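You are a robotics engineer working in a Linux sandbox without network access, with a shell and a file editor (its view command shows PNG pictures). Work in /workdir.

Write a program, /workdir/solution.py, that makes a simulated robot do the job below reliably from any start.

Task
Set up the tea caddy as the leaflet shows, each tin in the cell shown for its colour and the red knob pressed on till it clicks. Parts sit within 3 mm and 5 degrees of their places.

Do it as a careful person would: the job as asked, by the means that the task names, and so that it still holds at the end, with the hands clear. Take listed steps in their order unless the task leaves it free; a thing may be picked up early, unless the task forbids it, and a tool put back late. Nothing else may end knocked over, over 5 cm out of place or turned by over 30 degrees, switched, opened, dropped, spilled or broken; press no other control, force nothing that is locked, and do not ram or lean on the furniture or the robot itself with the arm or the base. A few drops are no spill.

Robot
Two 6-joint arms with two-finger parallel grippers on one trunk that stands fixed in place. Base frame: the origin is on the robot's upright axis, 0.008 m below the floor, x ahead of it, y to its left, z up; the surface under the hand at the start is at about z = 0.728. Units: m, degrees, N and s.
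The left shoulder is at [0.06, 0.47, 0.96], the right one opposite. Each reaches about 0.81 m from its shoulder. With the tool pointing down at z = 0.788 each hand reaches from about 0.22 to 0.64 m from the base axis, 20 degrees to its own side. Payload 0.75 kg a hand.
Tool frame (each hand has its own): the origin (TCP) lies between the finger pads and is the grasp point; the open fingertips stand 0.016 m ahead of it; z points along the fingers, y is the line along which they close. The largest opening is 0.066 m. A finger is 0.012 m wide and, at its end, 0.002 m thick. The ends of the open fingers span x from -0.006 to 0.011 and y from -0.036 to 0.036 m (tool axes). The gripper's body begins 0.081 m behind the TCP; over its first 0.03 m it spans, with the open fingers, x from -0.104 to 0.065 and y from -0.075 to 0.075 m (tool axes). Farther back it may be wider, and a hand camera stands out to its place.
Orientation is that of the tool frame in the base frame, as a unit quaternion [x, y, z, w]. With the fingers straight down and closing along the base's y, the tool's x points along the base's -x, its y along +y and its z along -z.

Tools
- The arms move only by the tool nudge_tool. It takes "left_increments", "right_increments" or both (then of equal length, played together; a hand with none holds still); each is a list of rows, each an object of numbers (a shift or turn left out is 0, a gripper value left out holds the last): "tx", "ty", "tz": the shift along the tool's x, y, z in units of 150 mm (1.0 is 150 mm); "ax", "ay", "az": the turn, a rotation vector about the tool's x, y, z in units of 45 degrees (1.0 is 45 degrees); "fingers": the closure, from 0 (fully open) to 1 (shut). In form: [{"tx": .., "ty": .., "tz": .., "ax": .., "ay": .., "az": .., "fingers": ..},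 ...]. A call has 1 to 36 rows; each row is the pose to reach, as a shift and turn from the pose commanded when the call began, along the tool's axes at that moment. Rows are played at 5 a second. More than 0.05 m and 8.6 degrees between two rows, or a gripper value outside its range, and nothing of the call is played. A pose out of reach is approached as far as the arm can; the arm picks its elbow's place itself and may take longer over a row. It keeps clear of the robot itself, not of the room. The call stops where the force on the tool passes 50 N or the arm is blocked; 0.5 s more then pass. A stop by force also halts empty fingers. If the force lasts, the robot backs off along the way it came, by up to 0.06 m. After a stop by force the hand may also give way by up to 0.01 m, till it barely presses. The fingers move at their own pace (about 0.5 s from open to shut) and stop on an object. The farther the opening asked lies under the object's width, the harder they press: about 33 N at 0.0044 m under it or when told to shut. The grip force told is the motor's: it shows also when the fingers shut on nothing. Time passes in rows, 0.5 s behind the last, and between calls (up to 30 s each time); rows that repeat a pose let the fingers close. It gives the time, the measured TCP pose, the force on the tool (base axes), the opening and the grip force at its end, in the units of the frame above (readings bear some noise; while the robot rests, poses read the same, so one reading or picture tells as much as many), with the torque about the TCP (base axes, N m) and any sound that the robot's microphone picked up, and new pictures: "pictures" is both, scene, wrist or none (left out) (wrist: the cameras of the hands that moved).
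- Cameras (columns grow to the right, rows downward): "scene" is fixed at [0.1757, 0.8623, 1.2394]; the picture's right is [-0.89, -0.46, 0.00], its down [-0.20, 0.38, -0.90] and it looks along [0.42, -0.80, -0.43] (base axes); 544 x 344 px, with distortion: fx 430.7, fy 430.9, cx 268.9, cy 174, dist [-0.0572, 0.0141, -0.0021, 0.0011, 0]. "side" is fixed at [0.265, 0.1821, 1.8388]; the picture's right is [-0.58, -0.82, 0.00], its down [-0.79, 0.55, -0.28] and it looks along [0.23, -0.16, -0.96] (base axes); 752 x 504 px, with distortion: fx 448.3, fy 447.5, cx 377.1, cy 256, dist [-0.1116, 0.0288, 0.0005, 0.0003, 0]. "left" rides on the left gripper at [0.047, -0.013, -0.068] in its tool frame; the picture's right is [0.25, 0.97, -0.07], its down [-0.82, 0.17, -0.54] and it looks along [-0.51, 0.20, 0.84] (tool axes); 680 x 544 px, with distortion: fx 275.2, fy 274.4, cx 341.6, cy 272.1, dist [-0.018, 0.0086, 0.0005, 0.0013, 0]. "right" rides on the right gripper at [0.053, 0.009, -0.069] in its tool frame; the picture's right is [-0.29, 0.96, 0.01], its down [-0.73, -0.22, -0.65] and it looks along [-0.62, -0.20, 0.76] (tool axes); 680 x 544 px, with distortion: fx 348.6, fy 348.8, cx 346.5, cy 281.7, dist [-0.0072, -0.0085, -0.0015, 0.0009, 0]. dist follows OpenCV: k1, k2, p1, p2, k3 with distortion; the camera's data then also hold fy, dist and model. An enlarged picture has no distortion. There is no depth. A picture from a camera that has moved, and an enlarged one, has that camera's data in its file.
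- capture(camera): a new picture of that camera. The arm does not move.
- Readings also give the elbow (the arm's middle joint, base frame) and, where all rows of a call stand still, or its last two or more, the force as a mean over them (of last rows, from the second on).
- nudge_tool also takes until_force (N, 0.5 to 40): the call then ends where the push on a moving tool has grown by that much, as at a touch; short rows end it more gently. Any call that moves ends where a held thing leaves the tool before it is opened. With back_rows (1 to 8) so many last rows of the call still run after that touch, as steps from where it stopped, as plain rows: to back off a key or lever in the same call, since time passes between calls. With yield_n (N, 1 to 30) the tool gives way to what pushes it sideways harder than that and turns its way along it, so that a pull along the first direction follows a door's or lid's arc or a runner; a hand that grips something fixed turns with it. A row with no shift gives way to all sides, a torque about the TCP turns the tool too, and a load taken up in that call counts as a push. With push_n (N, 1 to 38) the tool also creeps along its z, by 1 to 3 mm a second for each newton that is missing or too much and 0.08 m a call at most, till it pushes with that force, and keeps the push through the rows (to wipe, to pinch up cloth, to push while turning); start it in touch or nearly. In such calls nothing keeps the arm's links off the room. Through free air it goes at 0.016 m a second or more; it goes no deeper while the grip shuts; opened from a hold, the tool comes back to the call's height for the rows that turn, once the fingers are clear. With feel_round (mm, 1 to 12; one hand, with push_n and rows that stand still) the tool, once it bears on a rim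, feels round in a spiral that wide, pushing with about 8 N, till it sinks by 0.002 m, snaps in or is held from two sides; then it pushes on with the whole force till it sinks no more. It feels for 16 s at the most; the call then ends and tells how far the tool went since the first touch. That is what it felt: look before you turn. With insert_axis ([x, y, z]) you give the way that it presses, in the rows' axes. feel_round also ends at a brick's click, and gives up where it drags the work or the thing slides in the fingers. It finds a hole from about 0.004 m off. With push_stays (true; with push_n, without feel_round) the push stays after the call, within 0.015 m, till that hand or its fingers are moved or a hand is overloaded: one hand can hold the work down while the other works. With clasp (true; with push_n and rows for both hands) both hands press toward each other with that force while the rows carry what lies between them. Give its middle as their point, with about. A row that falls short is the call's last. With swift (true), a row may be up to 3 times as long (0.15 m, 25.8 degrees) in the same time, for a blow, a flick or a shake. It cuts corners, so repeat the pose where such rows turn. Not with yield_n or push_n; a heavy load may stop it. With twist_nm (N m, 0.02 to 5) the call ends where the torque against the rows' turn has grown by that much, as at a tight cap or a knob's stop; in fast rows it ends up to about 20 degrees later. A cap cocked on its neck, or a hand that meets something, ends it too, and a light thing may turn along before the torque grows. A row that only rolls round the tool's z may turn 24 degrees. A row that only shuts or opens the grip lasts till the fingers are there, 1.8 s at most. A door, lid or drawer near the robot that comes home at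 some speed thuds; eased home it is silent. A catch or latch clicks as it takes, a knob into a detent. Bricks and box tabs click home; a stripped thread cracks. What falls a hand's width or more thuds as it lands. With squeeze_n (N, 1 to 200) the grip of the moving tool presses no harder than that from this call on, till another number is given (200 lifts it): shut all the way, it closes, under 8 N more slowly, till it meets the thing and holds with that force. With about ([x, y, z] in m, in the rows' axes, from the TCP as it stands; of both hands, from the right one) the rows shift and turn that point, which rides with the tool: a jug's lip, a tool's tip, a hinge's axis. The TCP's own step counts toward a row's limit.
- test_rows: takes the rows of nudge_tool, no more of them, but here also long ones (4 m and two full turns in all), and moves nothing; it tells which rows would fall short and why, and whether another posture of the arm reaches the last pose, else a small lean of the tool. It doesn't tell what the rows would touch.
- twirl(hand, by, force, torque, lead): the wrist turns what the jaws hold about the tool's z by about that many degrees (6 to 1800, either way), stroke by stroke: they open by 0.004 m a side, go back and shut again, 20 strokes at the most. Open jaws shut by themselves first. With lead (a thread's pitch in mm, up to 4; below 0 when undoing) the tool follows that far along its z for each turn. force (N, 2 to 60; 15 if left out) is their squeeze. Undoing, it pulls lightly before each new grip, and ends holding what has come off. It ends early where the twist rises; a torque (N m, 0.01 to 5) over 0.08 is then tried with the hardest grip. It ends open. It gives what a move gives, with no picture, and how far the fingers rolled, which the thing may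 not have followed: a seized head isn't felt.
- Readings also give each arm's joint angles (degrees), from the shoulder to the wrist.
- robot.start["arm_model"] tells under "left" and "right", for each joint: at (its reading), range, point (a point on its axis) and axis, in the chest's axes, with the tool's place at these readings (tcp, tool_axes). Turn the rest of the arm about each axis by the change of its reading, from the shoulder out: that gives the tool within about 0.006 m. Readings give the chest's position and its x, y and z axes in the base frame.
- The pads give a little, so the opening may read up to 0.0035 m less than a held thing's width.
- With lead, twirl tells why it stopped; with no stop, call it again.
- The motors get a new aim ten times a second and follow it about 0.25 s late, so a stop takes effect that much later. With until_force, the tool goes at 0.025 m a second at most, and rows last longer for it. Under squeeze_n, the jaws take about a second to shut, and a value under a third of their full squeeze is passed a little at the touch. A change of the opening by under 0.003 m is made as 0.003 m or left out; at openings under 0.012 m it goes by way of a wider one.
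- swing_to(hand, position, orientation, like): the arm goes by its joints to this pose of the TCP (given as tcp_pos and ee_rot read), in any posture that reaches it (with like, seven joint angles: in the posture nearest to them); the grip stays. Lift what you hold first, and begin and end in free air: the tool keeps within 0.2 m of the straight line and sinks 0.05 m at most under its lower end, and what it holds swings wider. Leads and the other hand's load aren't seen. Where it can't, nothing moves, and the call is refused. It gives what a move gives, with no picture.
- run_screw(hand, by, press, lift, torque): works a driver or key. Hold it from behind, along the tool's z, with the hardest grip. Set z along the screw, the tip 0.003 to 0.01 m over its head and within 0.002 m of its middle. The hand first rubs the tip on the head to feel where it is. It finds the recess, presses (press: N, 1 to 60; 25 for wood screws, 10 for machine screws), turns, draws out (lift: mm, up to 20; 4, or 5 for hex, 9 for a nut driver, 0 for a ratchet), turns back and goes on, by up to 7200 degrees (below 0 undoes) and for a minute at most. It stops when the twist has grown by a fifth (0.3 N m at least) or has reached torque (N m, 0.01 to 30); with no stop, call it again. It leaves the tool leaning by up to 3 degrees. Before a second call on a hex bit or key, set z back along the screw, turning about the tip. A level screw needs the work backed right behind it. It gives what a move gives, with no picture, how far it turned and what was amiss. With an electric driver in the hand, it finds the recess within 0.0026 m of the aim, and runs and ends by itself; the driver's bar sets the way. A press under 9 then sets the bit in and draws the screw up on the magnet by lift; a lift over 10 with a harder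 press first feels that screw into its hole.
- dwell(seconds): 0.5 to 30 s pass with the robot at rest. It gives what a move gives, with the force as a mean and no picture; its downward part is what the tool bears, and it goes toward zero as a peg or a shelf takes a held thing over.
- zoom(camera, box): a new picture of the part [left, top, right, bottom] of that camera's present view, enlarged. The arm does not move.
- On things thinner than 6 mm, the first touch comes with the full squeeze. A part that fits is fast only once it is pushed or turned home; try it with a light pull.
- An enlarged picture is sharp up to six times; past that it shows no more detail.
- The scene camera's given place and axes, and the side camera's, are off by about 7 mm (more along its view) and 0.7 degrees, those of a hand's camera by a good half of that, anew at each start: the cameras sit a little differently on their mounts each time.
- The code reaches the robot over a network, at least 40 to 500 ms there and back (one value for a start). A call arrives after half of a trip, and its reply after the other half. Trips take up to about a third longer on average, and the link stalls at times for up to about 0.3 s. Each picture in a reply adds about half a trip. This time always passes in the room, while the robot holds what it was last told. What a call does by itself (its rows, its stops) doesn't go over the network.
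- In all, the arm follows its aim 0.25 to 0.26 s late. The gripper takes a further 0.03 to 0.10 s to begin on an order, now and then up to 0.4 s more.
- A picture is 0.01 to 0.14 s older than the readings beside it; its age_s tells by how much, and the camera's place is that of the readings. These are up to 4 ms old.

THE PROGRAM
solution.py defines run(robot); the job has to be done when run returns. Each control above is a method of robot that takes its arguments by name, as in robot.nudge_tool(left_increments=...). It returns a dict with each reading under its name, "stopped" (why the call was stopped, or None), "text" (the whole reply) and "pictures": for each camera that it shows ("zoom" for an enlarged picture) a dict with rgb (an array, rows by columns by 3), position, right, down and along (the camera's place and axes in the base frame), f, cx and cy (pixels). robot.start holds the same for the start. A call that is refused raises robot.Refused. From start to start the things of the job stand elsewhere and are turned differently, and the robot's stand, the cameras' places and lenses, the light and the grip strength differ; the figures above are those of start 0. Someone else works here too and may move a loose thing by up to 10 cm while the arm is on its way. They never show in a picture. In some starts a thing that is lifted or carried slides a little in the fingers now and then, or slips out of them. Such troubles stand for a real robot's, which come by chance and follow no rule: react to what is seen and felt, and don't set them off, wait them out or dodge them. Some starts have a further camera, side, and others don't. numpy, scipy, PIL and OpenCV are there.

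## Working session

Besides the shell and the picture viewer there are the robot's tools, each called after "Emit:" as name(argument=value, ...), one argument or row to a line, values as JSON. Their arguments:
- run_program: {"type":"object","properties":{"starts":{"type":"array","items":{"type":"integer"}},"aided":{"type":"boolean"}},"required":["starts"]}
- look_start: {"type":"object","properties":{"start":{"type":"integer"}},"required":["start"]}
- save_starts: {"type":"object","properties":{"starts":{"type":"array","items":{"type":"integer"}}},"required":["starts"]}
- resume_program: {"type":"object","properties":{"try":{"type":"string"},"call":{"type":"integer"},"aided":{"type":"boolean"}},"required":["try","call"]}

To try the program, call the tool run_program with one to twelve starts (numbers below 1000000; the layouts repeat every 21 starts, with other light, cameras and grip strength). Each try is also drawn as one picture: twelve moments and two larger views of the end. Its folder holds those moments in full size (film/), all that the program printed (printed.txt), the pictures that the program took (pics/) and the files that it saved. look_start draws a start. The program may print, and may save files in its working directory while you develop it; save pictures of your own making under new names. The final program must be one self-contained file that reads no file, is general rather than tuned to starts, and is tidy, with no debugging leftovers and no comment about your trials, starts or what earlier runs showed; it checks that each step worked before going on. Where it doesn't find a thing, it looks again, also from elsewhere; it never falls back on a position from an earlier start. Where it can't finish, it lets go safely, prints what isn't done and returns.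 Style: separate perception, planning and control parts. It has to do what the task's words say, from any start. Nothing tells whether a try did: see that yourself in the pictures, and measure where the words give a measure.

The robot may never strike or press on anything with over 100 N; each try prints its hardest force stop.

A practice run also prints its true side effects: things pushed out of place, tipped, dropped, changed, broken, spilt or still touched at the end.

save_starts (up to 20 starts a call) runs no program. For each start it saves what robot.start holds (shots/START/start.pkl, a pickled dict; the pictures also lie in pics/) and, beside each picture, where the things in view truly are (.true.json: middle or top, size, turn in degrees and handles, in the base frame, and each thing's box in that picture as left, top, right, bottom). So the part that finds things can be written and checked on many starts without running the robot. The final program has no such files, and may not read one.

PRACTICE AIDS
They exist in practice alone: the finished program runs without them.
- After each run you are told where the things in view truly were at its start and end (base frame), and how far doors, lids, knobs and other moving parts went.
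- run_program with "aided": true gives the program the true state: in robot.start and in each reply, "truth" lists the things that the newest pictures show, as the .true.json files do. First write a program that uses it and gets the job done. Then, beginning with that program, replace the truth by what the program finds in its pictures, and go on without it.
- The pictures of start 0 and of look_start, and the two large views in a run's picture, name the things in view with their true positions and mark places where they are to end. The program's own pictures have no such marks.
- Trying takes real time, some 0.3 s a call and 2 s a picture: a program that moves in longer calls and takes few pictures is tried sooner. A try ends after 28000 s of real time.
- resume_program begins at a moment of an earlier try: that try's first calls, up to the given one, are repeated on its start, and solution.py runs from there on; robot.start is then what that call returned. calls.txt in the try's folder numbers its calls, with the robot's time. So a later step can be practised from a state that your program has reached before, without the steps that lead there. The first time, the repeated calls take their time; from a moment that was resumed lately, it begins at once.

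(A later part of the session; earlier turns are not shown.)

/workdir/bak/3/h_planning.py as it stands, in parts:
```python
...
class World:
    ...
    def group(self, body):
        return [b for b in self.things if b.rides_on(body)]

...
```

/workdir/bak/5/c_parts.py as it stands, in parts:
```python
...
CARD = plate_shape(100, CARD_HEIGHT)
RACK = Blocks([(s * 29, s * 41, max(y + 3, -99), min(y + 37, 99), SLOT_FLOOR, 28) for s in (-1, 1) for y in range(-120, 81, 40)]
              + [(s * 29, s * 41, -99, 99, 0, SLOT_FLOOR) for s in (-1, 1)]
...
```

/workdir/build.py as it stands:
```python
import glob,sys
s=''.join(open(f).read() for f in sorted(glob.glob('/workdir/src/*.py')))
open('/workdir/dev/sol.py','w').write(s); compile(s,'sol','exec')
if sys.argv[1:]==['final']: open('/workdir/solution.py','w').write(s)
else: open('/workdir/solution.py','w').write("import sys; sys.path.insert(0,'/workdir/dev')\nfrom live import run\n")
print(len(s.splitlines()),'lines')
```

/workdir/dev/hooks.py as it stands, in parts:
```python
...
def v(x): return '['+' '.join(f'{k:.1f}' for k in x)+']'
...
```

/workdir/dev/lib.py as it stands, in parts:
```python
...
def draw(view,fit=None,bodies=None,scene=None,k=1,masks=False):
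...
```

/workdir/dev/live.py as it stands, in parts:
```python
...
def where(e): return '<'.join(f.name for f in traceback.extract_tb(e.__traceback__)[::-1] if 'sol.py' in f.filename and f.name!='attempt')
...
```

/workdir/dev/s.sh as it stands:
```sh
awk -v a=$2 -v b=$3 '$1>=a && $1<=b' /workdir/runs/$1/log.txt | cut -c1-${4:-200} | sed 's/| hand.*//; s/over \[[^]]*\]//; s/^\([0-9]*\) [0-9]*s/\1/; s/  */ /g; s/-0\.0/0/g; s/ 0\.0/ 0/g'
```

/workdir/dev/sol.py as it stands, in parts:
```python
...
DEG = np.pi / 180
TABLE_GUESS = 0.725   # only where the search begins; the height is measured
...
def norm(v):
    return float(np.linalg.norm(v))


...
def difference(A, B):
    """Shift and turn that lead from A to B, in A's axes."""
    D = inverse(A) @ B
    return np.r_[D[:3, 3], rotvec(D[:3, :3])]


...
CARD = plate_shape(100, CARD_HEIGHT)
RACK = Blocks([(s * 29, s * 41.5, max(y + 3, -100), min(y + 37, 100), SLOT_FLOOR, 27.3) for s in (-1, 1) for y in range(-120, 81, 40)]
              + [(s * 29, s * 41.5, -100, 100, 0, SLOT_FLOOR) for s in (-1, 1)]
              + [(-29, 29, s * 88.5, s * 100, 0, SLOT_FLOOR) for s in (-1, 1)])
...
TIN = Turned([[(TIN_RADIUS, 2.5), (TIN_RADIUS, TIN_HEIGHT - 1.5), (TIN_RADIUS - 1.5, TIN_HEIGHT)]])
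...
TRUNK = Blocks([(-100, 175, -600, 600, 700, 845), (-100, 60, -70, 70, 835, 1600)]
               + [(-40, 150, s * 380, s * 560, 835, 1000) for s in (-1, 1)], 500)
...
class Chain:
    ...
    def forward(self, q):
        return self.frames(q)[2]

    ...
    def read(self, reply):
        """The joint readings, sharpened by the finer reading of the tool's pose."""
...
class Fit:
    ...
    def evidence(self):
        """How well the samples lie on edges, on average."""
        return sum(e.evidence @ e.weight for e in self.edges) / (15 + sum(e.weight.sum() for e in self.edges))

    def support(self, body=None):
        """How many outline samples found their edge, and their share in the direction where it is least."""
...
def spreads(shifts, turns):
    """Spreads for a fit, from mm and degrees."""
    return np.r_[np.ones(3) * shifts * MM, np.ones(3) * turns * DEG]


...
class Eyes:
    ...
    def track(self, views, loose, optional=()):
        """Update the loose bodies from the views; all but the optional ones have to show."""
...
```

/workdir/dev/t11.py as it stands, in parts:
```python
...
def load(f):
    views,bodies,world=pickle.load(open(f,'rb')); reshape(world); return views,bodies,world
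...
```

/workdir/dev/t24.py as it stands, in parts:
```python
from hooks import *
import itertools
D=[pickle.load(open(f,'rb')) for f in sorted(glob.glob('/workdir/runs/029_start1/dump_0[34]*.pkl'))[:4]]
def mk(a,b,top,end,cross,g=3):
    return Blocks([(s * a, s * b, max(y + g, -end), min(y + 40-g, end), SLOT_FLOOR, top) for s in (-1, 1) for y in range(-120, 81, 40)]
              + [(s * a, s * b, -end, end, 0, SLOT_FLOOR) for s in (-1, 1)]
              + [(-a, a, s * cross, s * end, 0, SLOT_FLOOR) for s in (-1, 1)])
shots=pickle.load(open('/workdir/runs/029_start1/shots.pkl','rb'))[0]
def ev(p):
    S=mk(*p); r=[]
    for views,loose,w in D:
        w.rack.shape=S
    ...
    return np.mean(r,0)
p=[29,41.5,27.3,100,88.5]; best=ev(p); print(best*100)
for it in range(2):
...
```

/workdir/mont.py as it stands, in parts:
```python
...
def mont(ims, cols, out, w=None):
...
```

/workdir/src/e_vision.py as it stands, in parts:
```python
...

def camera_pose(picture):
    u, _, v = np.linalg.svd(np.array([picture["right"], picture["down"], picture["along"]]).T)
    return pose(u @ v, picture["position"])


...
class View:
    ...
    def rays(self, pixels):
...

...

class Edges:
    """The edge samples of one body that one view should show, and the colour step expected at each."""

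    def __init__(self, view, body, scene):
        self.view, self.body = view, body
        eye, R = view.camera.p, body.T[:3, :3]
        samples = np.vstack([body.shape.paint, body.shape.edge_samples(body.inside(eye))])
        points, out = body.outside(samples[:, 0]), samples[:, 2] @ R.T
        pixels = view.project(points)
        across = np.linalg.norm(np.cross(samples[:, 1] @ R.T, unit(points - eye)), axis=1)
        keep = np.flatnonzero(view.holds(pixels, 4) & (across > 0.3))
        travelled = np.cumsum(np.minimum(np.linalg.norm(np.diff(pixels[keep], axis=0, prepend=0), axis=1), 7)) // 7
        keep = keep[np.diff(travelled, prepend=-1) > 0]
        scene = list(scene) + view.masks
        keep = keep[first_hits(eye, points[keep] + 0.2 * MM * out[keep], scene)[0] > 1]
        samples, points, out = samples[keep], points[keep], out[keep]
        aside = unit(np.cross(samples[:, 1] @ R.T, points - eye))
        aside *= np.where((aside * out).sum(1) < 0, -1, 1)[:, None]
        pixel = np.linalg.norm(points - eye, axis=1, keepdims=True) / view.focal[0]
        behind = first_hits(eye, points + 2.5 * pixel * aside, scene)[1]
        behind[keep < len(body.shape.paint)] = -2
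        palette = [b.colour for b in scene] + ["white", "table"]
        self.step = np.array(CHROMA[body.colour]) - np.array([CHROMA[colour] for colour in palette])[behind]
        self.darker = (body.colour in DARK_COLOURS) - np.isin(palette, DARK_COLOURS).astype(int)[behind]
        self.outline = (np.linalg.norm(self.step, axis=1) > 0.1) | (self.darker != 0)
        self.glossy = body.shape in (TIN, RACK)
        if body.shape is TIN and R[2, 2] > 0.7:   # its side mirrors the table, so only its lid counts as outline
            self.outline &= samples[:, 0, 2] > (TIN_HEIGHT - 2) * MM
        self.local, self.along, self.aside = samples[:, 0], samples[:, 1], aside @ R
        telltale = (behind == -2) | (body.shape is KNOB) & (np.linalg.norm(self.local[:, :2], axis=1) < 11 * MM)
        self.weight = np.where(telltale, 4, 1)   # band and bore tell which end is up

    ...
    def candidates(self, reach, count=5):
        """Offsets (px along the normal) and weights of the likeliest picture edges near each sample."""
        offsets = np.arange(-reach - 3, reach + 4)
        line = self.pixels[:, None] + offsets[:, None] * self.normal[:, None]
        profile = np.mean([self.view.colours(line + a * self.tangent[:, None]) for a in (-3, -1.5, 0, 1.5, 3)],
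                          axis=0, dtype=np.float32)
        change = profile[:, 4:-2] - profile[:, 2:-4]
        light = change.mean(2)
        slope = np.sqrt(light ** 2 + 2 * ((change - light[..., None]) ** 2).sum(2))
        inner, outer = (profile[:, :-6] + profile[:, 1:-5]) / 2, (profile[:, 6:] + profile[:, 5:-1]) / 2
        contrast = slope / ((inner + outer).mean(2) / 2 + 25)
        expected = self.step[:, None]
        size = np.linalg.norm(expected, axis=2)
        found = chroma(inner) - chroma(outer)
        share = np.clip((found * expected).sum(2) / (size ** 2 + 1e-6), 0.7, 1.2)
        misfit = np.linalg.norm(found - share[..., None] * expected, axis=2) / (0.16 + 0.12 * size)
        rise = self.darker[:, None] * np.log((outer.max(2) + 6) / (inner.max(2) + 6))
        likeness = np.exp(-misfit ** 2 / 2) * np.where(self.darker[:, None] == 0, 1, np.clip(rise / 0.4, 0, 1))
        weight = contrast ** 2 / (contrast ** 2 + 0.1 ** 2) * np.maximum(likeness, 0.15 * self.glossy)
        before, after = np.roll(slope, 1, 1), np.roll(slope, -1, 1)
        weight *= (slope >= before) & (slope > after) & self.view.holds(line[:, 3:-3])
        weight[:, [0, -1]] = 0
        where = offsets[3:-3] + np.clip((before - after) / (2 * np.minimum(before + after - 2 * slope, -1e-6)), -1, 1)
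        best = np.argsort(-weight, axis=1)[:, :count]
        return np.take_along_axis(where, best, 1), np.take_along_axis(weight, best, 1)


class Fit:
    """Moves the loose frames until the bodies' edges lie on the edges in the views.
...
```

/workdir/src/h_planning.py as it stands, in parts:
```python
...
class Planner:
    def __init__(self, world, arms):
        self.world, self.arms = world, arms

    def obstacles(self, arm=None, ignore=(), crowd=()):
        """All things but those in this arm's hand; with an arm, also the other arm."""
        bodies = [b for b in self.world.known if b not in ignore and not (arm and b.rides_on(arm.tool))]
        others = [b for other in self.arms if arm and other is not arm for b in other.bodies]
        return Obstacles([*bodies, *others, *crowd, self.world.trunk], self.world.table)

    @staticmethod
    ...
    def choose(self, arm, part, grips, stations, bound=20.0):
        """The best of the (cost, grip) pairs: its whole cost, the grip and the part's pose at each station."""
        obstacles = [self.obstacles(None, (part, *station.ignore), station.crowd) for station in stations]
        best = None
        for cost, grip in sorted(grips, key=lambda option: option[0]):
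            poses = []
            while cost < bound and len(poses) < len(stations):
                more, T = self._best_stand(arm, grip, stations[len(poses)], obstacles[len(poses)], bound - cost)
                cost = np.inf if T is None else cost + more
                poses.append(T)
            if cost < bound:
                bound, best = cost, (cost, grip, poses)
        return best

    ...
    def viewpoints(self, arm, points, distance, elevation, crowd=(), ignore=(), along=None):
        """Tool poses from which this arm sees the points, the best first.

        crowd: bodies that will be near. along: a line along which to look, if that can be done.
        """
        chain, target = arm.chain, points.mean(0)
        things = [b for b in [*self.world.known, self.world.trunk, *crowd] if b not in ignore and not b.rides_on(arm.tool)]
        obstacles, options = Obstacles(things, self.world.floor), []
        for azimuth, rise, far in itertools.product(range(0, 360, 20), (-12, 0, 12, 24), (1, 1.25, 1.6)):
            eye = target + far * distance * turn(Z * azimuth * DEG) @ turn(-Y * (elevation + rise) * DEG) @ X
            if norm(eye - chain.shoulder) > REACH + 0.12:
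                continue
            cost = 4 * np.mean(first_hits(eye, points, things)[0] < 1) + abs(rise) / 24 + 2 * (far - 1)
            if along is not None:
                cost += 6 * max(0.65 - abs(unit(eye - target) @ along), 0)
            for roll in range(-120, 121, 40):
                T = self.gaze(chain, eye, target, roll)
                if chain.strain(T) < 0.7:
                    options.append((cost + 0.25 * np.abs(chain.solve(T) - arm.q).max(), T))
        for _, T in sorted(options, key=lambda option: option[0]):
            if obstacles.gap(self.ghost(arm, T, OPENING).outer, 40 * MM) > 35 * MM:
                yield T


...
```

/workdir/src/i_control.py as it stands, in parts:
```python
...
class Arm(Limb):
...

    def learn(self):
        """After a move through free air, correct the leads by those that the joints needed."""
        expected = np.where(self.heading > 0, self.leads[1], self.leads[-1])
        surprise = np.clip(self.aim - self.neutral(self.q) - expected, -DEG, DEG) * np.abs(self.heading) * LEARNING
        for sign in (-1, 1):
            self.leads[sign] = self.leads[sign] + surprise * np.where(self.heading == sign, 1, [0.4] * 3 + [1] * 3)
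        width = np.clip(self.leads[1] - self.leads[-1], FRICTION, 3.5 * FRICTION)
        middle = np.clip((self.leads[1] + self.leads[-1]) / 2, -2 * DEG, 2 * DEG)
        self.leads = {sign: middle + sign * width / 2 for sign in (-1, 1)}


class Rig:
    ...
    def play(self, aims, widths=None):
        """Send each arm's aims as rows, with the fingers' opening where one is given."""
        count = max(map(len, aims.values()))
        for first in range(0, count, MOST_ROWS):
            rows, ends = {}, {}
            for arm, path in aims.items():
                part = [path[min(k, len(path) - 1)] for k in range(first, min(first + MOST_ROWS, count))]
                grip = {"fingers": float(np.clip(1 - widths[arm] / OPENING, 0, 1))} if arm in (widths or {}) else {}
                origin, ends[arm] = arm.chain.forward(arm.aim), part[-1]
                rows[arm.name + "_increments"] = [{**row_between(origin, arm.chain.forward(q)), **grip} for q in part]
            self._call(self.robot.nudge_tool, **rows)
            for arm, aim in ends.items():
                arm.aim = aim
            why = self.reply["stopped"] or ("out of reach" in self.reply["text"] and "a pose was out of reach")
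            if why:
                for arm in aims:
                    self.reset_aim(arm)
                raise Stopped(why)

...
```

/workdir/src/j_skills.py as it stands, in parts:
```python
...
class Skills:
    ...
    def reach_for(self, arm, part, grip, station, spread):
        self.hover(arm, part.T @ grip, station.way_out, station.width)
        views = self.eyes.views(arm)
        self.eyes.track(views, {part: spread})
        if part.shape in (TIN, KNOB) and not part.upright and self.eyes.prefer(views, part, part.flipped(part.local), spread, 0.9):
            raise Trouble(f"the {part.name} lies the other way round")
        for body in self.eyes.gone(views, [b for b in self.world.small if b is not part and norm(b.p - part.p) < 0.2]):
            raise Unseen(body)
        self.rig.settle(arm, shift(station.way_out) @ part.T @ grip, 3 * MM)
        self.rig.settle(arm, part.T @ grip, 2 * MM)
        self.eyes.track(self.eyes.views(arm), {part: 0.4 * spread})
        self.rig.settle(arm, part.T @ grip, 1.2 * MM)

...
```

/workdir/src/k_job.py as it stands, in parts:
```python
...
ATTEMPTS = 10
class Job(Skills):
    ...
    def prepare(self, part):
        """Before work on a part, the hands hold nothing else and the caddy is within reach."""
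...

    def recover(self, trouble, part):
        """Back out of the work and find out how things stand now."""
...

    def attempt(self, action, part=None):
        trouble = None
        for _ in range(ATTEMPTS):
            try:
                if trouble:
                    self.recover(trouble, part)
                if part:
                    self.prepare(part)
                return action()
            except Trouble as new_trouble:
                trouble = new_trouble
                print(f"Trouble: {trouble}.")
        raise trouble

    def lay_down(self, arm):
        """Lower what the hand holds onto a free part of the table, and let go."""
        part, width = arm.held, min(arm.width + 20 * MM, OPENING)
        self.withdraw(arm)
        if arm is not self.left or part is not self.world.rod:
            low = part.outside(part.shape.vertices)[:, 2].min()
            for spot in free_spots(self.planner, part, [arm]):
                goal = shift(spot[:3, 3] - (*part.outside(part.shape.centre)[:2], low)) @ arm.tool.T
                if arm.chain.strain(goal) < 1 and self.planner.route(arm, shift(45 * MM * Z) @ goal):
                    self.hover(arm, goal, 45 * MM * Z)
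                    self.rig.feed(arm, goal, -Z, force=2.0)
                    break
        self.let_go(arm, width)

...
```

```bash
cd /workdir; sed -n 216,480p src/h_planning.py
```

```text
    flat = [between(caddy.T, goal, share) for share in np.linspace(0, 1, 12)]
    heights, grips = list(map(height, flat[1:-1])), {}
    way = [shift(max(heights[max(k - 3, 0):k + 2]) * Z) @ T for k, T in enumerate(flat)]
    for arm in planner.arms:
        bound = 20.0
        for cost, grip in post_grips(caddy, -arm.chain.side):
            thickness = (POST if abs(grip[0, 1]) > 0.5 else 43.8) * MM * caddy.scale
            ends = [Station([T], -55 * MM * (T @ grip)[:3, 2], min(thickness + 24 * MM, OPENING)) for T in (caddy.T, goal)]
            joints = np.array([arm.chain.solve(T @ grip) for T in way])
            if np.abs(np.diff(joints, axis=0)).max() < 25 * DEG:
                plan = planner.choose(arm, caddy, [(cost, grip)], ends + [Station([T], 0 * Z, thickness) for T in way[::2]], bound)
                if plan:
                    bound, grips[arm] = plan[0], (grip, ends[0], thickness)
    return (way, grips) if len(grips) == 2 else None


def plan_drawing_near(planner, caddy):
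    """A one-handed slide after which both hands reach the caddy's posts better."""
    obstacles = planner.obstacles(ignore=planner.world.group(caddy))
    obstacles.floor, options = 0, []
    for x, y, yaw in itertools.product(np.arange(-0.12, 0.03, 0.02), np.arange(-0.12, 0.13, 0.02), (-10, 0, 10)):
        ghost = caddy.copy_at(shift((x, y, 0)) @ caddy.T @ pose(turn(Z * yaw * DEG)))
        reach = max(norm(ghost.at(-arm.chain.side * LENGTH, 0, HOLE) - arm.chain.shoulder) for arm in planner.arms)
        options.append((reach + 0.1 * np.hypot(x, y) + abs(yaw) * MM, ghost.T))
    room = min(obstacles.gap([caddy], 12 * MM) - 2 * MM, 10 * MM)
    for _, goal in sorted(options, key=lambda option: option[0]):
        if obstacles.gap([caddy.copy_at(between(caddy.T, goal, share)) for share in (1, 0.75, 0.5, 0.25)], 12 * MM) > room:
            moves = [move for move in (plan_slide(planner, arm, caddy, goal) for arm in planner.arms) if move]
            if moves:
                return min(moves, key=lambda move: move.cost)
    raise Trouble("the hands can't reach the caddy")


def post_grips(caddy, end):
    x = end * (LENGTH + POST / 2) * MM * caddy.scale
    return [((lean / 35) ** 2 + 0.3 * (azimuth % 180 == 0), pinch(np.array([x, 0, 118 * MM * caddy.scale]), azimuth, lean))
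            for azimuth in (0, 90, 180, 270) for lean in range(-70, 71, 7)]


def grips_on(part):
    """The ways to hold a part, as pairs of a cost and the tool's pose in the part's frame."""
    top = part.shape.vertices[:, 2].max() * part.scale
    if part.shape in (TIN, KNOB):
        depth = (18 if part.shape is TIN else 11) * MM
        if part.upright:
            return [((lean / 35) ** 2, pinch((top - depth) * Z, 0, lean)) for lean in range(-84, 85, 7)]
        return [(abs(lean) / 90, pinch(np.interp(abs(lean), (70, 110), (top - depth, depth)) * Z, 0, lean))
                for lean in range(-175, 180, 10)]
    places = {SHORT: (-19, 19, -30, 30, -40, 40), LONG: (-19, 19, -30, 30), CARD: (0, -25, 25)}[part.shape]
    return [(abs(x) / 40 + (lean / 30) ** 2 + 0.2 * (x * np.cos(azimuth * DEG) < 0),
             pinch(np.array([x * MM, 0, top - 14 * MM]), azimuth, lean))
            for x in places for azimuth in (0, 180) for lean in range(-56, 57, 8)]


def edge_grips(plate):
    """Grips across the height of a divider that lies flat."""
    return [(abs(x) / 40 + (lean / 30) ** 2, pose(turn(X * np.pi / 2), (plate.shape.centre + x * MM * X) * plate.scale)
             @ pinch(np.zeros(3), azimuth, lean))
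            for x in (-24, 24, -42, 42) for azimuth in (0, 180) for lean in range(-48, 49, 8) if plate.shape is not CARD]


def thickness_of(part, grip=pose()):
    """What lies between the pads, with the tool at this pose in the part's frame."""
    plate = DIVIDER_HEIGHT if abs(grip[2, 1]) > 0.7 else PLATE
    size = {TIN: 2 * TIN_RADIUS, KNOB: 2 * KNOB_RADIUS, ROD: 2 * ROD_RADIUS, RACK: 12, CADDY: 10}.get(part.shape, plate)
    return size * MM * part.scale


def twins(part, T):
    """The poses in which a part looks the same as at T."""
    return spun(T, 24 if isinstance(part.shape, Turned) else 1 if part.shape is CARD else 2)


def source_of(part):
    rise, room = {LONG: (85, 8), TIN: (45, 22), KNOB: (45, 24), ROD: (45, 20)}.get(part.shape, (40, 8))
    if part.parent is not None and part.parent.shape is CADDY:
        rise, room = 65, 8
    return Station(twins(part, part.T), rise * MM * Z, min(thickness_of(part) + room * MM, OPENING))


class Move:
    """A planned pick and place."""

    def __init__(self, arm, part, stations, plan):
        self.arm, self.part, self.source, self.target = arm, part, stations[0], stations[-1]
        self.cost, self.grip, self.poses = plan


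def plan_move(planner, arm, part, target, bound=20.0, grips=None):
    """A move of the part to the target; a part that is in the hand keeps its grip."""
    if arm.held is part:
        stations, grips = [target], [(0, inverse(part.local))]
    else:
        stations, grips = [source_of(part), target], grips or grips_on(part)
    plan = planner.choose(arm, part, grips, stations, bound)
    return plan and Move(arm, part, stations, plan)


def plan_lift(planner, arm, plate):
    """Any grip by which a fallen plate can be lifted."""
    upside_down = [(cost + 1, plate.flipped(pose()) @ grip) for cost, grip in grips_on(plate)]
    moves = []
    for grips in (grips_on(plate) + upside_down, edge_grips(plate)):
        if grips:
            stations = [Station(spun(plate.T, 2), 50 * MM * Z, min(thickness_of(plate, grips[0][1]) + 16 * MM, OPENING))]
            plan = planner.choose(arm, plate, grips, stations)
            moves += [Move(arm, plate, stations, plan)] if plan else []
    if not moves:
        raise Trouble(f"no grip for the {plate.name}")
    return min(moves, key=lambda move: move.cost)


def plan_exchange(planner, giver, taker, target):
    """The taker's move with the giver's plate, from a pose in the air between the arms to the target."""
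    plate, best = giver.held, None
    obstacles = planner.obstacles(ignore=[plate])
    for rise, yaw, roll in itertools.product((0.2, 0.27), range(0, 360, 30), (-45, 45, -65, 65, -25, 25, -85, 85)):
        T = pose(turn(Z * yaw * DEG) @ turn(X * roll * DEG), (0.45, 0, planner.world.table + rise)) @ shift(-plate.shape.centre)
        if giver.chain.strain(T @ inverse(plate.local)) < 0.8:
            offering = planner.ghost(giver, T @ inverse(plate.local), min(giver.width + 16 * MM, OPENING))
            if obstacles.gap([plate.copy_at(T), *offering.outer], 25 * MM) > 20 * MM:
                stations = [Station([T], 45 * MM * T[:3, 2], 24 * MM, crowd=offering.bodies), target]
                plan = planner.choose(taker, plate, grips_on(plate), stations, best.cost if best else 20)
                best = Move(taker, plate, stations, plan) if plan else best
    if best is None:
        raise Trouble(f"the hands can't pass the {plate.name}")
    return best


def free_spots(planner, part, arms, avoid=()):
    """Places on the table that these arms reach and that leave room round the part, the best first."""
    world = planner.world
    grid = np.array([(x, y, world.table + 15 * MM) for x in np.arange(0.3, 0.63, 0.02) for y in np.arange(-0.5, 0.5, 0.02)])
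    others = [b for b in [*world.known, *avoid] if b is not part and b.parent is None]
    room = np.min([np.linalg.norm((grid[:, None] - b.outside(b.shape.skin))[..., :2], axis=2).min(1) for b in others], axis=0)
    reach = np.max([np.linalg.norm((grid - arm.chain.shoulder)[:, :2], axis=1) for arm in arms], axis=0)
    cost = (np.maximum(0.1 - room, 0) / 0.03) ** 2 + (np.maximum(np.abs(reach - 0.46) - 0.08, 0) / 0.05) ** 2
    cost += np.linalg.norm(grid - part.p, axis=1) + 100 * (room < 0.045)
    while cost.min() < 100:
        spot = grid[np.argmin(cost)]
        yield shift((*spot[:2], world.table))
        cost += 100 * (np.linalg.norm(grid - spot, axis=1) < 0.05)


def parking_moves(planner, arm, part, arms, avoid=(), count=6):
    """Moves that stand the part on a free spot; failing that, a fallen part is laid there with its top toward the arm."""
    width = min(thickness_of(part) + 20 * MM, OPENING)
    laid = shift(thickness_of(part) / 2 * Z) @ LYING @ shift(-part.shape.centre * part.scale)
    for turns in [()] if part.upright else [(), (-30, 0, 30), (-90, -60, 60, 90), (-150, -120, 120, 150, 180)]:
        for spot in itertools.islice(free_spots(planner, part, arms, avoid), count):
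            toward = np.arctan2(*(arm.chain.shoulder - spot[:3, 3])[1::-1])
            poses = [T for yaw in turns for T in spun(spot @ pose(turn(Z * (toward + yaw * DEG))) @ laid)]
            move = plan_move(planner, arm, part, Station(poses or spun(spot), 45 * MM * Z, width), 9 if part.upright else 12)
            if move:
                yield move


def plan_handover(planner, giver, taker, part, target):
    """The giver's move to the spot from which the taker can best bring the part to the target."""
    def cost(move):
        stand = part.T, part.parent
        part.put(move.poses[-1])
        onward = plan_move(planner, taker, part, target, 10)
        part.put(*stand)
        return move.cost + 2 * onward.cost if onward else np.inf

    return min(parking_moves(planner, giver, part, planner.arms, count=14), key=cost, default=None)


def plan_access(planner, arm, part, arms, avoid=()):
    """A move that parks the part, or else one of the loose things that keep the hand from it."""
    small = [b for b in planner.world.small if b is not part and not arm.held]
    lane = [part.copy_at(shift(part.p + far * unit((arm.chain.shoulder - part.p) * (1, 1, 0))))
            for far in (0, 0.06, 0.12, 0.18)]
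    move = next(parking_moves(planner, arm, part, arms, avoid), None)
    for other in sorted(small, key=lambda b: norm(b.p - lane[1].p))[:3]:
        move = move or next(parking_moves(planner, arm, other, [arm], [*avoid, *lane]), None)
    if move is None:
        raise Trouble(f"the {arm.name} hand can't get at the {part.name}")
    return move


def plan_slide(planner, arm, body, goal):
    """A grip on a rail of the rack, or on a wall or post of the caddy, by which it can be slid to the goal."""
    if body.shape is RACK:
        holds = [((x, y, 16), 90) for x in (-35, 35) for y in (-60, -20, 20, 60)]
    else:
        holds = [((x, y, RIM - 14), 0) for x in (-97, -32, 32, 97) for y in (5 - WIDTH, WIDTH - 5) if y < 0 or abs(x) > 70]
        holds += [((end * (LENGTH + POST / 2), 0, 108), 90) for end in (-1, 1)]
    grips = [((lean / 35) ** 2 + norm(hold[:2]) / 40, pinch(np.array(hold) * MM * body.scale, azimuth + half, lean))
             for hold, azimuth in holds for half in (0, 180) for lean in range(-64, 65, 8)]
    stations = [Station([body.T], 45 * MM * Z, 30 * MM), Station([goal], 45 * MM * Z, 30 * MM, planner.world.group(body))]
    plan = planner.choose(arm, body, grips, stations)
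    return plan and Move(arm, body, stations, plan)


def nearer_rack(planner, arm, rack, plate, target):
    """The nearest pose of the rack from which the hand can take this plate."""
    stand = rack.T
    for far in np.arange(0.02, 0.15, 0.01):
        goal = shift(far * unit((arm.chain.shoulder - plate.p) * (1, 1, 0))) @ stand
        rack.put(goal)
        move = plan_move(planner, arm, plate, target, 8)
        easy = move and arm.chain.strain(shift(move.source.way_out) @ move.poses[0] @ move.grip) < 0.8
        rack.put(stand)
        if easy:
            return goal
    raise Trouble(f"no grip for the {plate.name}")


def rod_seat(caddy, out=0.0):
    """The rod's pose in the caddy when it is drawn out by so many nominal mm."""
    return pose(turn(-Y * np.pi / 2), np.array([LENGTH + POST + ROD_HEAD + out, 0, HOLE]) * MM * caddy.scale)


def plan_threading(planner, caddy, rod):
    """The right hand's move through the first post, if still needed, and the left hand's through the second."""
    left, right = planner.arms

    def grips(z, sign):
        return [(((lean - 22) / 15) ** 2, pinch(z * MM * rod.scale * Z, 0, side * (90 + sign * lean)))
                for side in (-1, 1) for lean in range(8, 44, 7)]

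    def out(distance):
        return distance * MM * caddy.scale * caddy.T[:3, 0]

    width = thickness_of(rod) + 20 * MM
    for hold in [rod.inside(apply(right.tool.T, PINCH))[2] / MM] if right.held else (122, 140, 105):
        halfway = hold - ROD_HEAD + 28
        target = Station(spun(caddy.T @ rod_seat(caddy, halfway)), out(ROD_LENGTH + 10 - halfway), width)
        through = not right.held and (planner.world.rod_to_go or np.inf) < halfway + 40
        first = None if through else plan_move(planner, right, rod, target, grips=grips(hold, 1))
        if first or through:
            crowd = planner.ghost(right, first.poses[-1] @ first.grip, width).bodies if first else []
            stations = [Station(spun(caddy.T @ rod_seat(caddy)), out(halfway), width, crowd=crowd)]
            plan = planner.choose(left, rod, grips(ROD_LENGTH - 68, -1), stations)
            if plan:
                return first, Move(left, rod, stations, plan)
    raise Trouble("no grip for the rod")


def plan_rod_home(planner, caddy, rod):
    """The left hand's move that takes the rod home along its axis, without spinning it."""
    home = caddy.T @ rod_seat(caddy)
    home = home @ pose(turn(Z * yaw_of(inverse(home) @ rod.T)))
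    return Move(planner.arms[0], rod, [Station([home], 0 * Z, thickness_of(rod) + 20 * MM)], (0, inverse(rod.local), [home]))


def pressing_room():
    """A pressing hand's aim lies nearer to the trunk than the hand, and the robot keeps that aim off its trunk."""
    return [Body("trunk", TRUNK, "grey", shift(35 * MM * X))]


def plan_touch(planner, arm, part, z, facing):
    """How the fingertips get onto the end face of a round part that lies at z and faces up or down its axis."""
    point = (z * part.scale + facing * 2.2) * MM * Z
    grips = [((lean / 20) ** 2, pinch(point, 0, 90 - 90 * facing + lean)) for lean in range(-40, 41, 10)]
    stations = [Station(spun(part.T), facing * 35 * MM * part.T[:3, 2], 8 * MM, crowd=pressing_room())]
    plan = planner.choose(arm, part, grips, stations)
    if plan is None:
        raise Trouble(f"the {arm.name} hand can't press on the {part.name}")
    return Move(arm, part, stations, plan)
```

```bash
cd /workdir; cat > dev/t24b.py <<'E'
exec(open('t24.py').read().split('p=[29')[0])
R=[]
for a,b in itertools.product((28,28.5,29,29.5,30,30.5),(39.5,40,40.5,41,41.5,42)):
    R.append((ev([a,b,28,100,88.5])*100,a,b))
for r in sorted(R,key=lambda r:-r[0][0])[:6]: print(r)
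E
cd dev; python3 t24b.py
```

```text
(array([105.5,  31.4]), 29, 41)
(array([104.2,  31.1]), 29, 41.5)
(array([103.5,  30.5]), 29.5, 41.5)
(array([102.7,  30.7]), 29.5, 41)
(array([102.2,  29.2]), 29.5, 42)
(array([101.9,  32.5]), 28.5, 41)
```

```bash
cd /workdir; cat > dev/t24b.py <<'E'
exec(open('t24.py').read().split('p=[29')[0])
views,loose,w=D[0]; w.rack.shape=mk(29,41,28,100,88.5)
f=Fit([(x,w.rack) for x in views],w.known,{w.rack:spreads((3,3,4),(1,1,1))},(1,.6,.4,.1)); print(f.evidence(),f.support(),v(difference(f.starts[0],w.rack.local)/U),w.scale)
cv2.imwrite('/workdir/v/a.jpg',draw(views[0],f,k=2)[:,500:])
E
cd dev; python3 t24b.py
```

```text
1.0650240930091985 (106, 0.3105727277015777) [0.2 -0.0 -0.2 0.1 0.6 0.0] 1.0594883976483627
```

View /workdir/v/a.jpg

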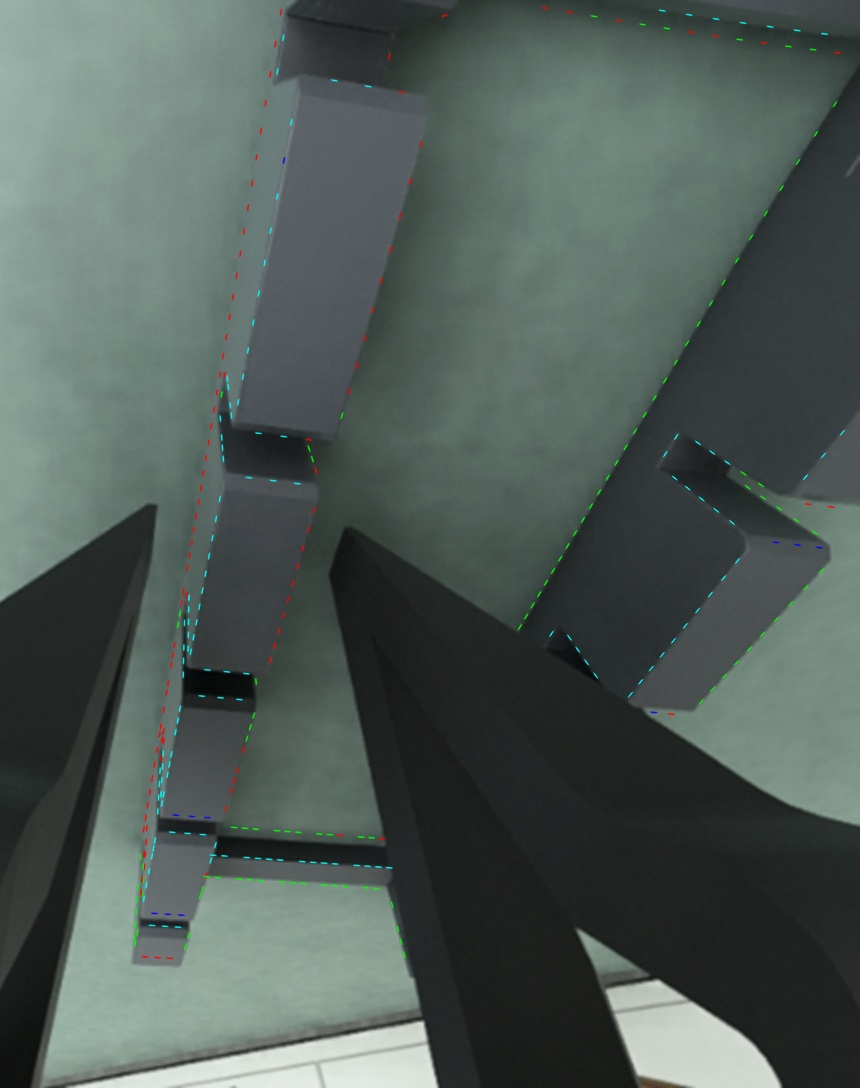

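```bash
cd /workdir; PYTHONPATH=. python3 - <<'E'
from dev.ed import *
sub('src/b_shapes.py','s * 41.5','s * 41',0); sub('src/b_shapes.py','SLOT_FLOOR, 27.3','SLOT_FLOOR, 28')
sub('src/e_vision.py','''        self.outline = (np.linalg.norm(self.step, axis=1) > 0.1) | (self.darker != 0)
        self.glossy = body.shape in (TIN, RACK)
''','''        self.outline = (np.linalg.norm(self.step, axis=1) > 0.1) | (self.darker != 0) | (body.shape is RACK)
        self.leniency = np.where((behind == -1) & ~meets_table(eye, points - eye), 0.5, GLOSS.get(body.shape, 0))
''')
sub('src/e_vision.py','np.maximum(likeness, 0.15 * self.glossy)','np.maximum(likeness, self.leniency[:, None])')
sub('src/e_vision.py','''def camera_pose(picture):''','''GLOSS = {TIN: 0.15, RACK: 0.4}   # what an edge of the wrong colours still counts on these shapes


def camera_pose(picture):''')
sub('src/e_vision.py','''class Edges:''','''def meets_table(eye, rays):
    """Which rays end on the table top, and not somewhere in the room."""
    spots = eye + rays * (eye[2] - TABLE_GUESS) / np.maximum(-rays[:, 2:], 1e-6)
    return (np.abs(spots[:, :2] - (0.55, 0)) < (0.4, 0.75)).all(1)


class Edges:''')
sub('src/j_skills.py','self.eyes.track(self.eyes.views(arm), {part: 0.4 * spread})','self.eyes.track(self.eyes.views(arm), {part: 0.4 * spread}, [part])')
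# rows
sub('src/i_control.py','''        count = max(map(len, aims.values()))
        for first''','''        aims = {arm: arm.in_rows(path) for arm, path in aims.items()}
        count = max(map(len, aims.values()))
        for first''')
sub('src/i_control.py','''    def learn(self):''','''    def in_rows(self, aims):
        """The aims, with more between them where a step is too long for one row."""
        rows = []
        for a, b in zip([self.aim, *aims], aims):
            step = difference(self.chain.forward(a), self.chain.forward(b))
            rows += list(np.linspace(a, b, int(max(norm(step[:3]) / 0.046, norm(step[3:]) / (8 * DEG))) + 2)[1:])
        return rows

    def learn(self):''')
# variety
sub('src/h_planning.py','''        self.world, self.arms = world, arms

    def obstacles''','''        self.world, self.arms = world, arms
        self.variety, self.dice = 0, np.random.default_rng(0)

    def whim(self):
        """A random extra cost, so that a choice that has failed repeatedly isn't made again."""
        return self.variety * self.dice.random()

    def obstacles''')
sub('src/h_planning.py','for cost, grip in sorted(grips, key=lambda option: option[0]):','for cost, grip in sorted(((cost + self.whim(), grip) for cost, grip in grips), key=lambda option: option[0]):')
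sub('src/h_planning.py','+ abs(rise) / 24 + 2 * (far - 1)','+ abs(rise) / 24 + 2 * (far - 1) + 2 * self.whim()')
cut('src/k_job.py','    def attempt(self, action, part=None):','    def lay_down','''    def attempt(self, action, part=None):
        troubles = []
        while len(troubles) < ATTEMPTS:
            repeats = sum(str(trouble) == str(troubles[-1]) for trouble in troubles[:-1])
            self.planner.variety = min(repeats, 3)
            try:
                if troubles:
                    self.recover(troubles[-1], part)
                if part:
                    self.prepare(part)
                return action()
            except Trouble as trouble:
                troubles.append(trouble)
                print(f"Trouble: {trouble}.")
        raise troubles[-1]

''')
E
python3 build.py; cat > dev/t25.py <<'E'
from hooks import *
for f in sys.argv[1:]:
    views,loose,w=pickle.load(open(f,'rb'))
    bodies=w.group(w.rack) if w.rack in loose else loose
    fit=Fit(list(itertools.product(views,bodies)),w.known+[w.trunk],{b:spreads(2,1) for b in loose},(1,.5,.2,.06))
    print(f[-28:],*[f'{b.name} %d %.2f'%fit.support(b) for b in loose])
    mont([draw(x,fit) for x in views],min(3,len(views)),'/workdir/v/a.jpg')
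E
cd dev; python3 t25.py ../runs/029_start1/dump_0{218,307}.pkl ../runs/029_start3/dump_0226.pkl ../runs/029_start10/dump_0213.pkl ../runs/029_start14/dump_0190.pkl  ../runs/029_start15/dump_*.pkl;  cd ..; bash dev/s.sh 029_start15 262 284 | grep -v travel; bash dev/s.sh 029_start15 640 712 | grep -E 'SEATED|PRINT|CHECK|STAND'
```

```text
2678 lines
uns/029_start1/dump_0218.pkl caddy 465 0.74 long divider 117 0.32
uns/029_start1/dump_0307.pkl rack 291 0.77
uns/029_start3/dump_0226.pkl caddy 444 0.81 long divider 116 0.31
ns/029_start10/dump_0213.pkl caddy 497 0.85 long divider 168 0.33
ns/029_start14/dump_0190.pkl caddy 538 0.64 long divider 182 0.36
ns/029_start15/dump_0270.pkl caddy 609 0.67 card 182 0.35
ns/029_start15/dump_0282.pkl orange tin 13 0.09
264 fit track_held | caddy 306 0.82 [0.5 0.3 -0.2 0 0 -0.1] | card 118 0.49 [-0.6 -1.4 1.4 -0.6 0 0] 
264 feed 0 [-2.0 2.3 -0.1]
264 LET_GO left caddy
265 . grip l 2 [353.1 -1.9 866.2] w 13.2 F [0.7 -0.6 -1.2]
267 . move_by l 7 [353.5 -2.1 912.2] w 13.2 F [-0.2 0.1 -1.2]
270 fit leave_seated | caddy 591 0.69 [-0.4 0.2 0 0 0 0] | card 175 0.38 [-1.5 -0.2 0.9 0.6 -0.3 0.3] 
270 fit leave_seated | caddy 617 0.68 [-2.5 2.3 0.6 0 0 -0.3] | card 191 0.36 [-1.2 0.7 1.4 2.8 -1.5 0.1] 
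270 PRINT 270 Trouble: the card isn't where it was expected. track<leave_seated<slot_in
270 RECOVER card
271 . move_by l 4 [353.4 -2.0 935.8] w 13.2 F [0.3 -0.3 -0.6]
271 REVIEW card
272 WATCH right
274 WATCH right
276 WATCH right
278 gone [] of 2
278 found card [352.8 0.6 743.3] [-0.1 0 -90.1]
278 SLOT_IN card
279 CHECKPOINT 6
280 CHECKPOINT 7
280 STAND_IN orange tin
282 fit reach_for | orange tin 5 06 [-0.7 -2.4 0.1 0 0 0] 
282 fit reach_for | orange tin 13 08 [8.3 -15.5 2.0 0.2 0.1 0] 
282 PRINT 282 Trouble: the orange tin isn't where it was expected. track<reach_for<pick<fetch<lower
282 RECOVER orange tin
282 REVIEW orange tin
283 WATCH right
647 SEATED green tin [5.6 0.7 0.2 0.1 0.1 0]
670 SEATED green tin [2.8 0.6 0.1 0.1 0.2 0]
689 SEATED green tin [2.9 -0.4 0.4 0.1 0.1 0]
689 PRINT 689 Trouble: the green tin stands off the middle of its cell. stand_in<check_tins
690 CHECK_TINS
696 STAND_IN green tin
```

```bash
cd /workdir; PYTHONPATH=. python3 - <<'E'
from dev.ed import *
sub('src/e_vision.py','''        self.leniency = np.where((behind == -1) & ~meets_table(eye, points - eye), 0.5, GLOSS.get(body.shape, 0))
''','''        unforeseen = np.array([b.shape is TRUNK for b in scene] + [False, True])[behind]
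        self.leniency = np.where(unforeseen & ~meets_table(eye, points - eye), 0.5, GLOSS.get(body.shape, 0))
''')
E
python3 build.py; cd dev; python3 t25.py ../runs/029_start1/dump_0218.pkl ../runs/029_start3/dump_0226.pkl ../runs/029_start10/dump_0213.pkl ../runs/029_start14/dump_0190.pkl  ../runs/029_start15/dump_0270.pkl; cd ..; grep -h SEATED runs/029_start{5,8,15}/log.txt | grep tin | awk '{print $1,$4,$6,$7}' | tr '\n' ';'; echo; bash dev/s.sh 029_start15 625 690 | grep -v -E 'travel|WATCH|TAKE|LET_GO|move_by'
```

```text
2679 lines
uns/029_start1/dump_0218.pkl caddy 500 0.84 long divider 145 0.89
uns/029_start3/dump_0226.pkl caddy 470 0.89 long divider 183 0.90
ns/029_start10/dump_0213.pkl caddy 525 0.95 long divider 195 0.91
ns/029_start14/dump_0190.pkl caddy 575 0.85 long divider 251 0.92
ns/029_start15/dump_0270.pkl caddy 624 0.65 card 219 0.58
360 orange [1.1 -0.7;391 purple [0.2 -0.3;425 white [0.4 2.8;447 white [0.5 -0.1;521 black [0.1 0.3;552 red [-1.9 1.1;576 red [-0.7 -1.2;611 green [1.0 1.2;644 yellow [0.9 -1.6;677 teal [0.3 0.4;705 red [1.1 -0.7;346 orange [0.3 -0.4;389 purple [1.0 -0.4;418 white [-0.7 0.2;449 black [-1.1 -0.6;499 red [-0.5 -0.5;526 green [-0.1 -1.1;590 yellow [1.0 -0.1;623 teal [0.3 -1.2;319 orange [1.5 0.8;355 purple [1.0 -0.1;384 white [-0.2 2.4;403 white [0.7 0.4;449 black [0.5 -0.4;480 red [-0.7 -0.4;514 green [1.0 -0.4;545 yellow [1.0 -2.8;565 yellow [-0.0 -0.3;598 teal [-1.0 -0.7;624 green [2.6 1.1;647 green [5.6 0.7;670 green [2.8 0.6;689 green [2.9 -0.4;715 green [2.1 2.1;733 green [1.9 3.0;755 green [0.9 1.5;
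627 fit reach_for | green tin 58 0.81 [-0.9 1.2 0.7 0 0 0] 
628 . settle l 2 [241.9 31.6 873.3] w 58.0 F [2.7 -3.3 -0.7]
628 settle 1 [-1.4 -0.4 -0.4] [0.1 0.2 0.2]
629 . settle l 12 [243.3 32.0 807.6] w 58.0 F [0.3 -0.9 1.3]
629 settle 1 [0.0 0 -1.1] [-0.2 0.3 -0.1]
630 fit reach_for | green tin 52 0.85 [-0.1 0 -0.1 0 0 0] 
630 settle 0 [0.1 -0.2 -0.6] [-0.4 0.3 -0.1]
631 . grip l 2 [243.3 32.1 807.0] w 49.0 F [0.1 -0.8 4.9]
633 . settle l 3 [237.8 32.7 811.8] w 49.0 F [1.7 -3.6 -2.5]
634 . settle l 2 [239.5 29.5 815.1] w 49.0 F [0.1 -1.2 -2.6]
635 . settle l 2 [239.5 32.3 812.1] w 49.0 F [2.2 -3.9 -2.6]
635 settle 3 [-0.9 0.2 -1.0] [0.1 -0.1 0.2]
638 fit track_held | caddy 355 0.58 [0.5 1.3 0 0 0 -0.2] | green tin 61 0.47 [2.5 1.1 -0.9 0.6 -1.2 0] 
638 fit track_held | caddy 356 0.60 [0.7 1.2 -0.2 0 0 -0.2] | green tin 61 0.50 [5.3 -0.1 -2.0 -0.6 -2.6 0] 
639 . lower_tin l 2 [241.5 32.9 809.7] w 49.0 F [1.3 -0.7 0.6]
640 . lower_tin l 2 [241.8 32.9 808.5] w 49.0 F [-1.4 3.9 0]
641 . lower_tin l 2 [241.8 31.5 809.8] w 49.0 F [0.6 -1.3 -1.8]
642 . grip l 2 [241.2 31.1 810.9] w 59.0 F [0.8 -0.9 -1.9]
647 fit leave_seated | caddy 565 0.86 [-0.4 -1.0 0 0 0 0.1] | green tin 108 0.76 [5.5 0.7 0.2 0.1 0.1 0] 
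647 SEATED green tin [5.6 0.7 0.2 0.1 0.1 0]
650 fit reach_for | green tin 59 0.80 [-1.4 0.8 0.6 0 0 0] 
650 settle 0 [-1.1 -1.3 -2.1] [0.1 0.2 -0.1]
651 . settle l 12 [245.4 29.2 809.3] w 59.0 F [-0.3 -0.9 1.5]
651 settle 1 [0.7 -0.6 0.8] [0 0 -0.1]
652 fit reach_for | green tin 51 0.81 [0 0 -0.1 0 0 0] 
653 . settle l 2 [245.2 29.9 808.8] w 59.0 F [0.3 -0.7 2.3]
653 settle 1 [0.4 0 0.4] [-0.1 -0.1 -0.1]
654 . grip l 2 [245.3 30.0 808.7] w 49.0 F [0.2 -0.7 8.5]
656 . settle l 3 [240.6 30.9 815.4] w 49.0 F [0.9 -4.1 -1.8]
656 settle 1 [-0.5 -0.8 0.4] [0.1 0.1 0.3]
659 fit track_held | caddy 367 0.63 [-0.1 0.7 0 0 0 0] | green tin 68 0.64 [2.2 0.2 -0.9 -0.2 -0.8 0] 
659 fit track_held | caddy 366 0.66 [-0.1 0.8 0 0 0 0] | green tin 68 0.63 [2.4 -0.1 -0.9 -0.3 -1.0 0] 
660 . lower_tin l 2 [239.8 31.8 811.8] w 49.0 F [2.0 -4.1 -1.3]
661 . lower_tin l 2 [239.9 33.3 810.9] w 49.0 F [1.2 -4.2 -1.8]
662 . lower_tin l 2 [241.2 31.1 810.4] w 49.0 F [-0.7 4.4 0]
663 . lower_tin l 2 [241.5 30.9 811.9] w 49.0 F [0.6 -1.5 -3.2]
664 . lower_tin l 2 [240.9 31.5 811.8] w 49.0 F [0.6 -4.0 -1.8]
665 . grip l 2 [241.7 31.2 811.9] w 59.0 F [0.7 -1.2 0.1]
670 fit leave_seated | caddy 564 0.80 [-0.1 -1.4 0 0 0 0.1] | green tin 106 0.78 [2.8 0.6 0.1 0.1 0.2 0] 
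670 SEATED green tin [2.8 0.6 0.1 0.1 0.2 0]
673 fit reach_for | green tin 60 0.81 [-0.4 0.9 0.7 0 0 0] 
673 settle 0 [-0.6 -0.9 -1.3] [0.1 -0.1 0.2]
674 . settle l 12 [242.3 31.9 808.4] w 59.0 F [-0.2 -0.8 1.3]
674 settle 1 [-0.4 0.9 -0.1] [0.1 0.2 0.3]
675 fit reach_for | green tin 51 0.85 [-0.3 0 -0.1 0 0 0] 
675 settle 0 [-0.1 0.5 0.5] [-0.1 0.1 0.3]
676 . grip l 2 [242.4 31.9 808.4] w 49.0 F [-0.4 0.3 4.8]
678 . settle l 3 [239.8 33.0 813.2] w 49.0 F [2.4 -4.1 -1.8]
678 settle 1 [0.3 0.6 -1.5] [0 0 0]
681 fit track_held | caddy 352 0.64 [-0.2 1.4 -0.1 0 0 0] | green tin 65 0.65 [3.1 1.1 -1.4 0.3 -1.2 0] 
681 fit track_held | caddy 354 0.64 [-0.4 1.8 -0.4 0 0 -0.1] | green tin 64 0.63 [3.2 1.2 -1.5 0.3 -1.3 0] 
682 . lower_tin l 2 [239.6 32.0 810.8] w 49.0 F [1.3 -3.7 -2.5]
683 . lower_tin l 2 [239.5 32.5 810.8] w 49.0 F [2.1 -4.3 -1.9]
684 . grip l 2 [240.1 32.1 810.9] w 59.0 F [0.7 -0.4 -0.1]
689 fit leave_seated | caddy 516 0.75 [-0.2 -0.9 0 0 0 0] | green tin 101 0.66 [2.9 -0.4 0.4 0.1 0.1 0] 
689 fit leave_seated | caddy 515 0.76 [-0.2 -1.2 0.2 0 0 0] | green tin 105 0.74 [2.6 -0.2 0.4 0.2 0.3 0] 
689 SEATED green tin [2.9 -0.4 0.4 0.1 0.1 0]
689 PRINT 689 Trouble: the green tin stands off the middle of its cell. stand_in<check_tins
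689 RECOVER
690 CHECK_TINS
```

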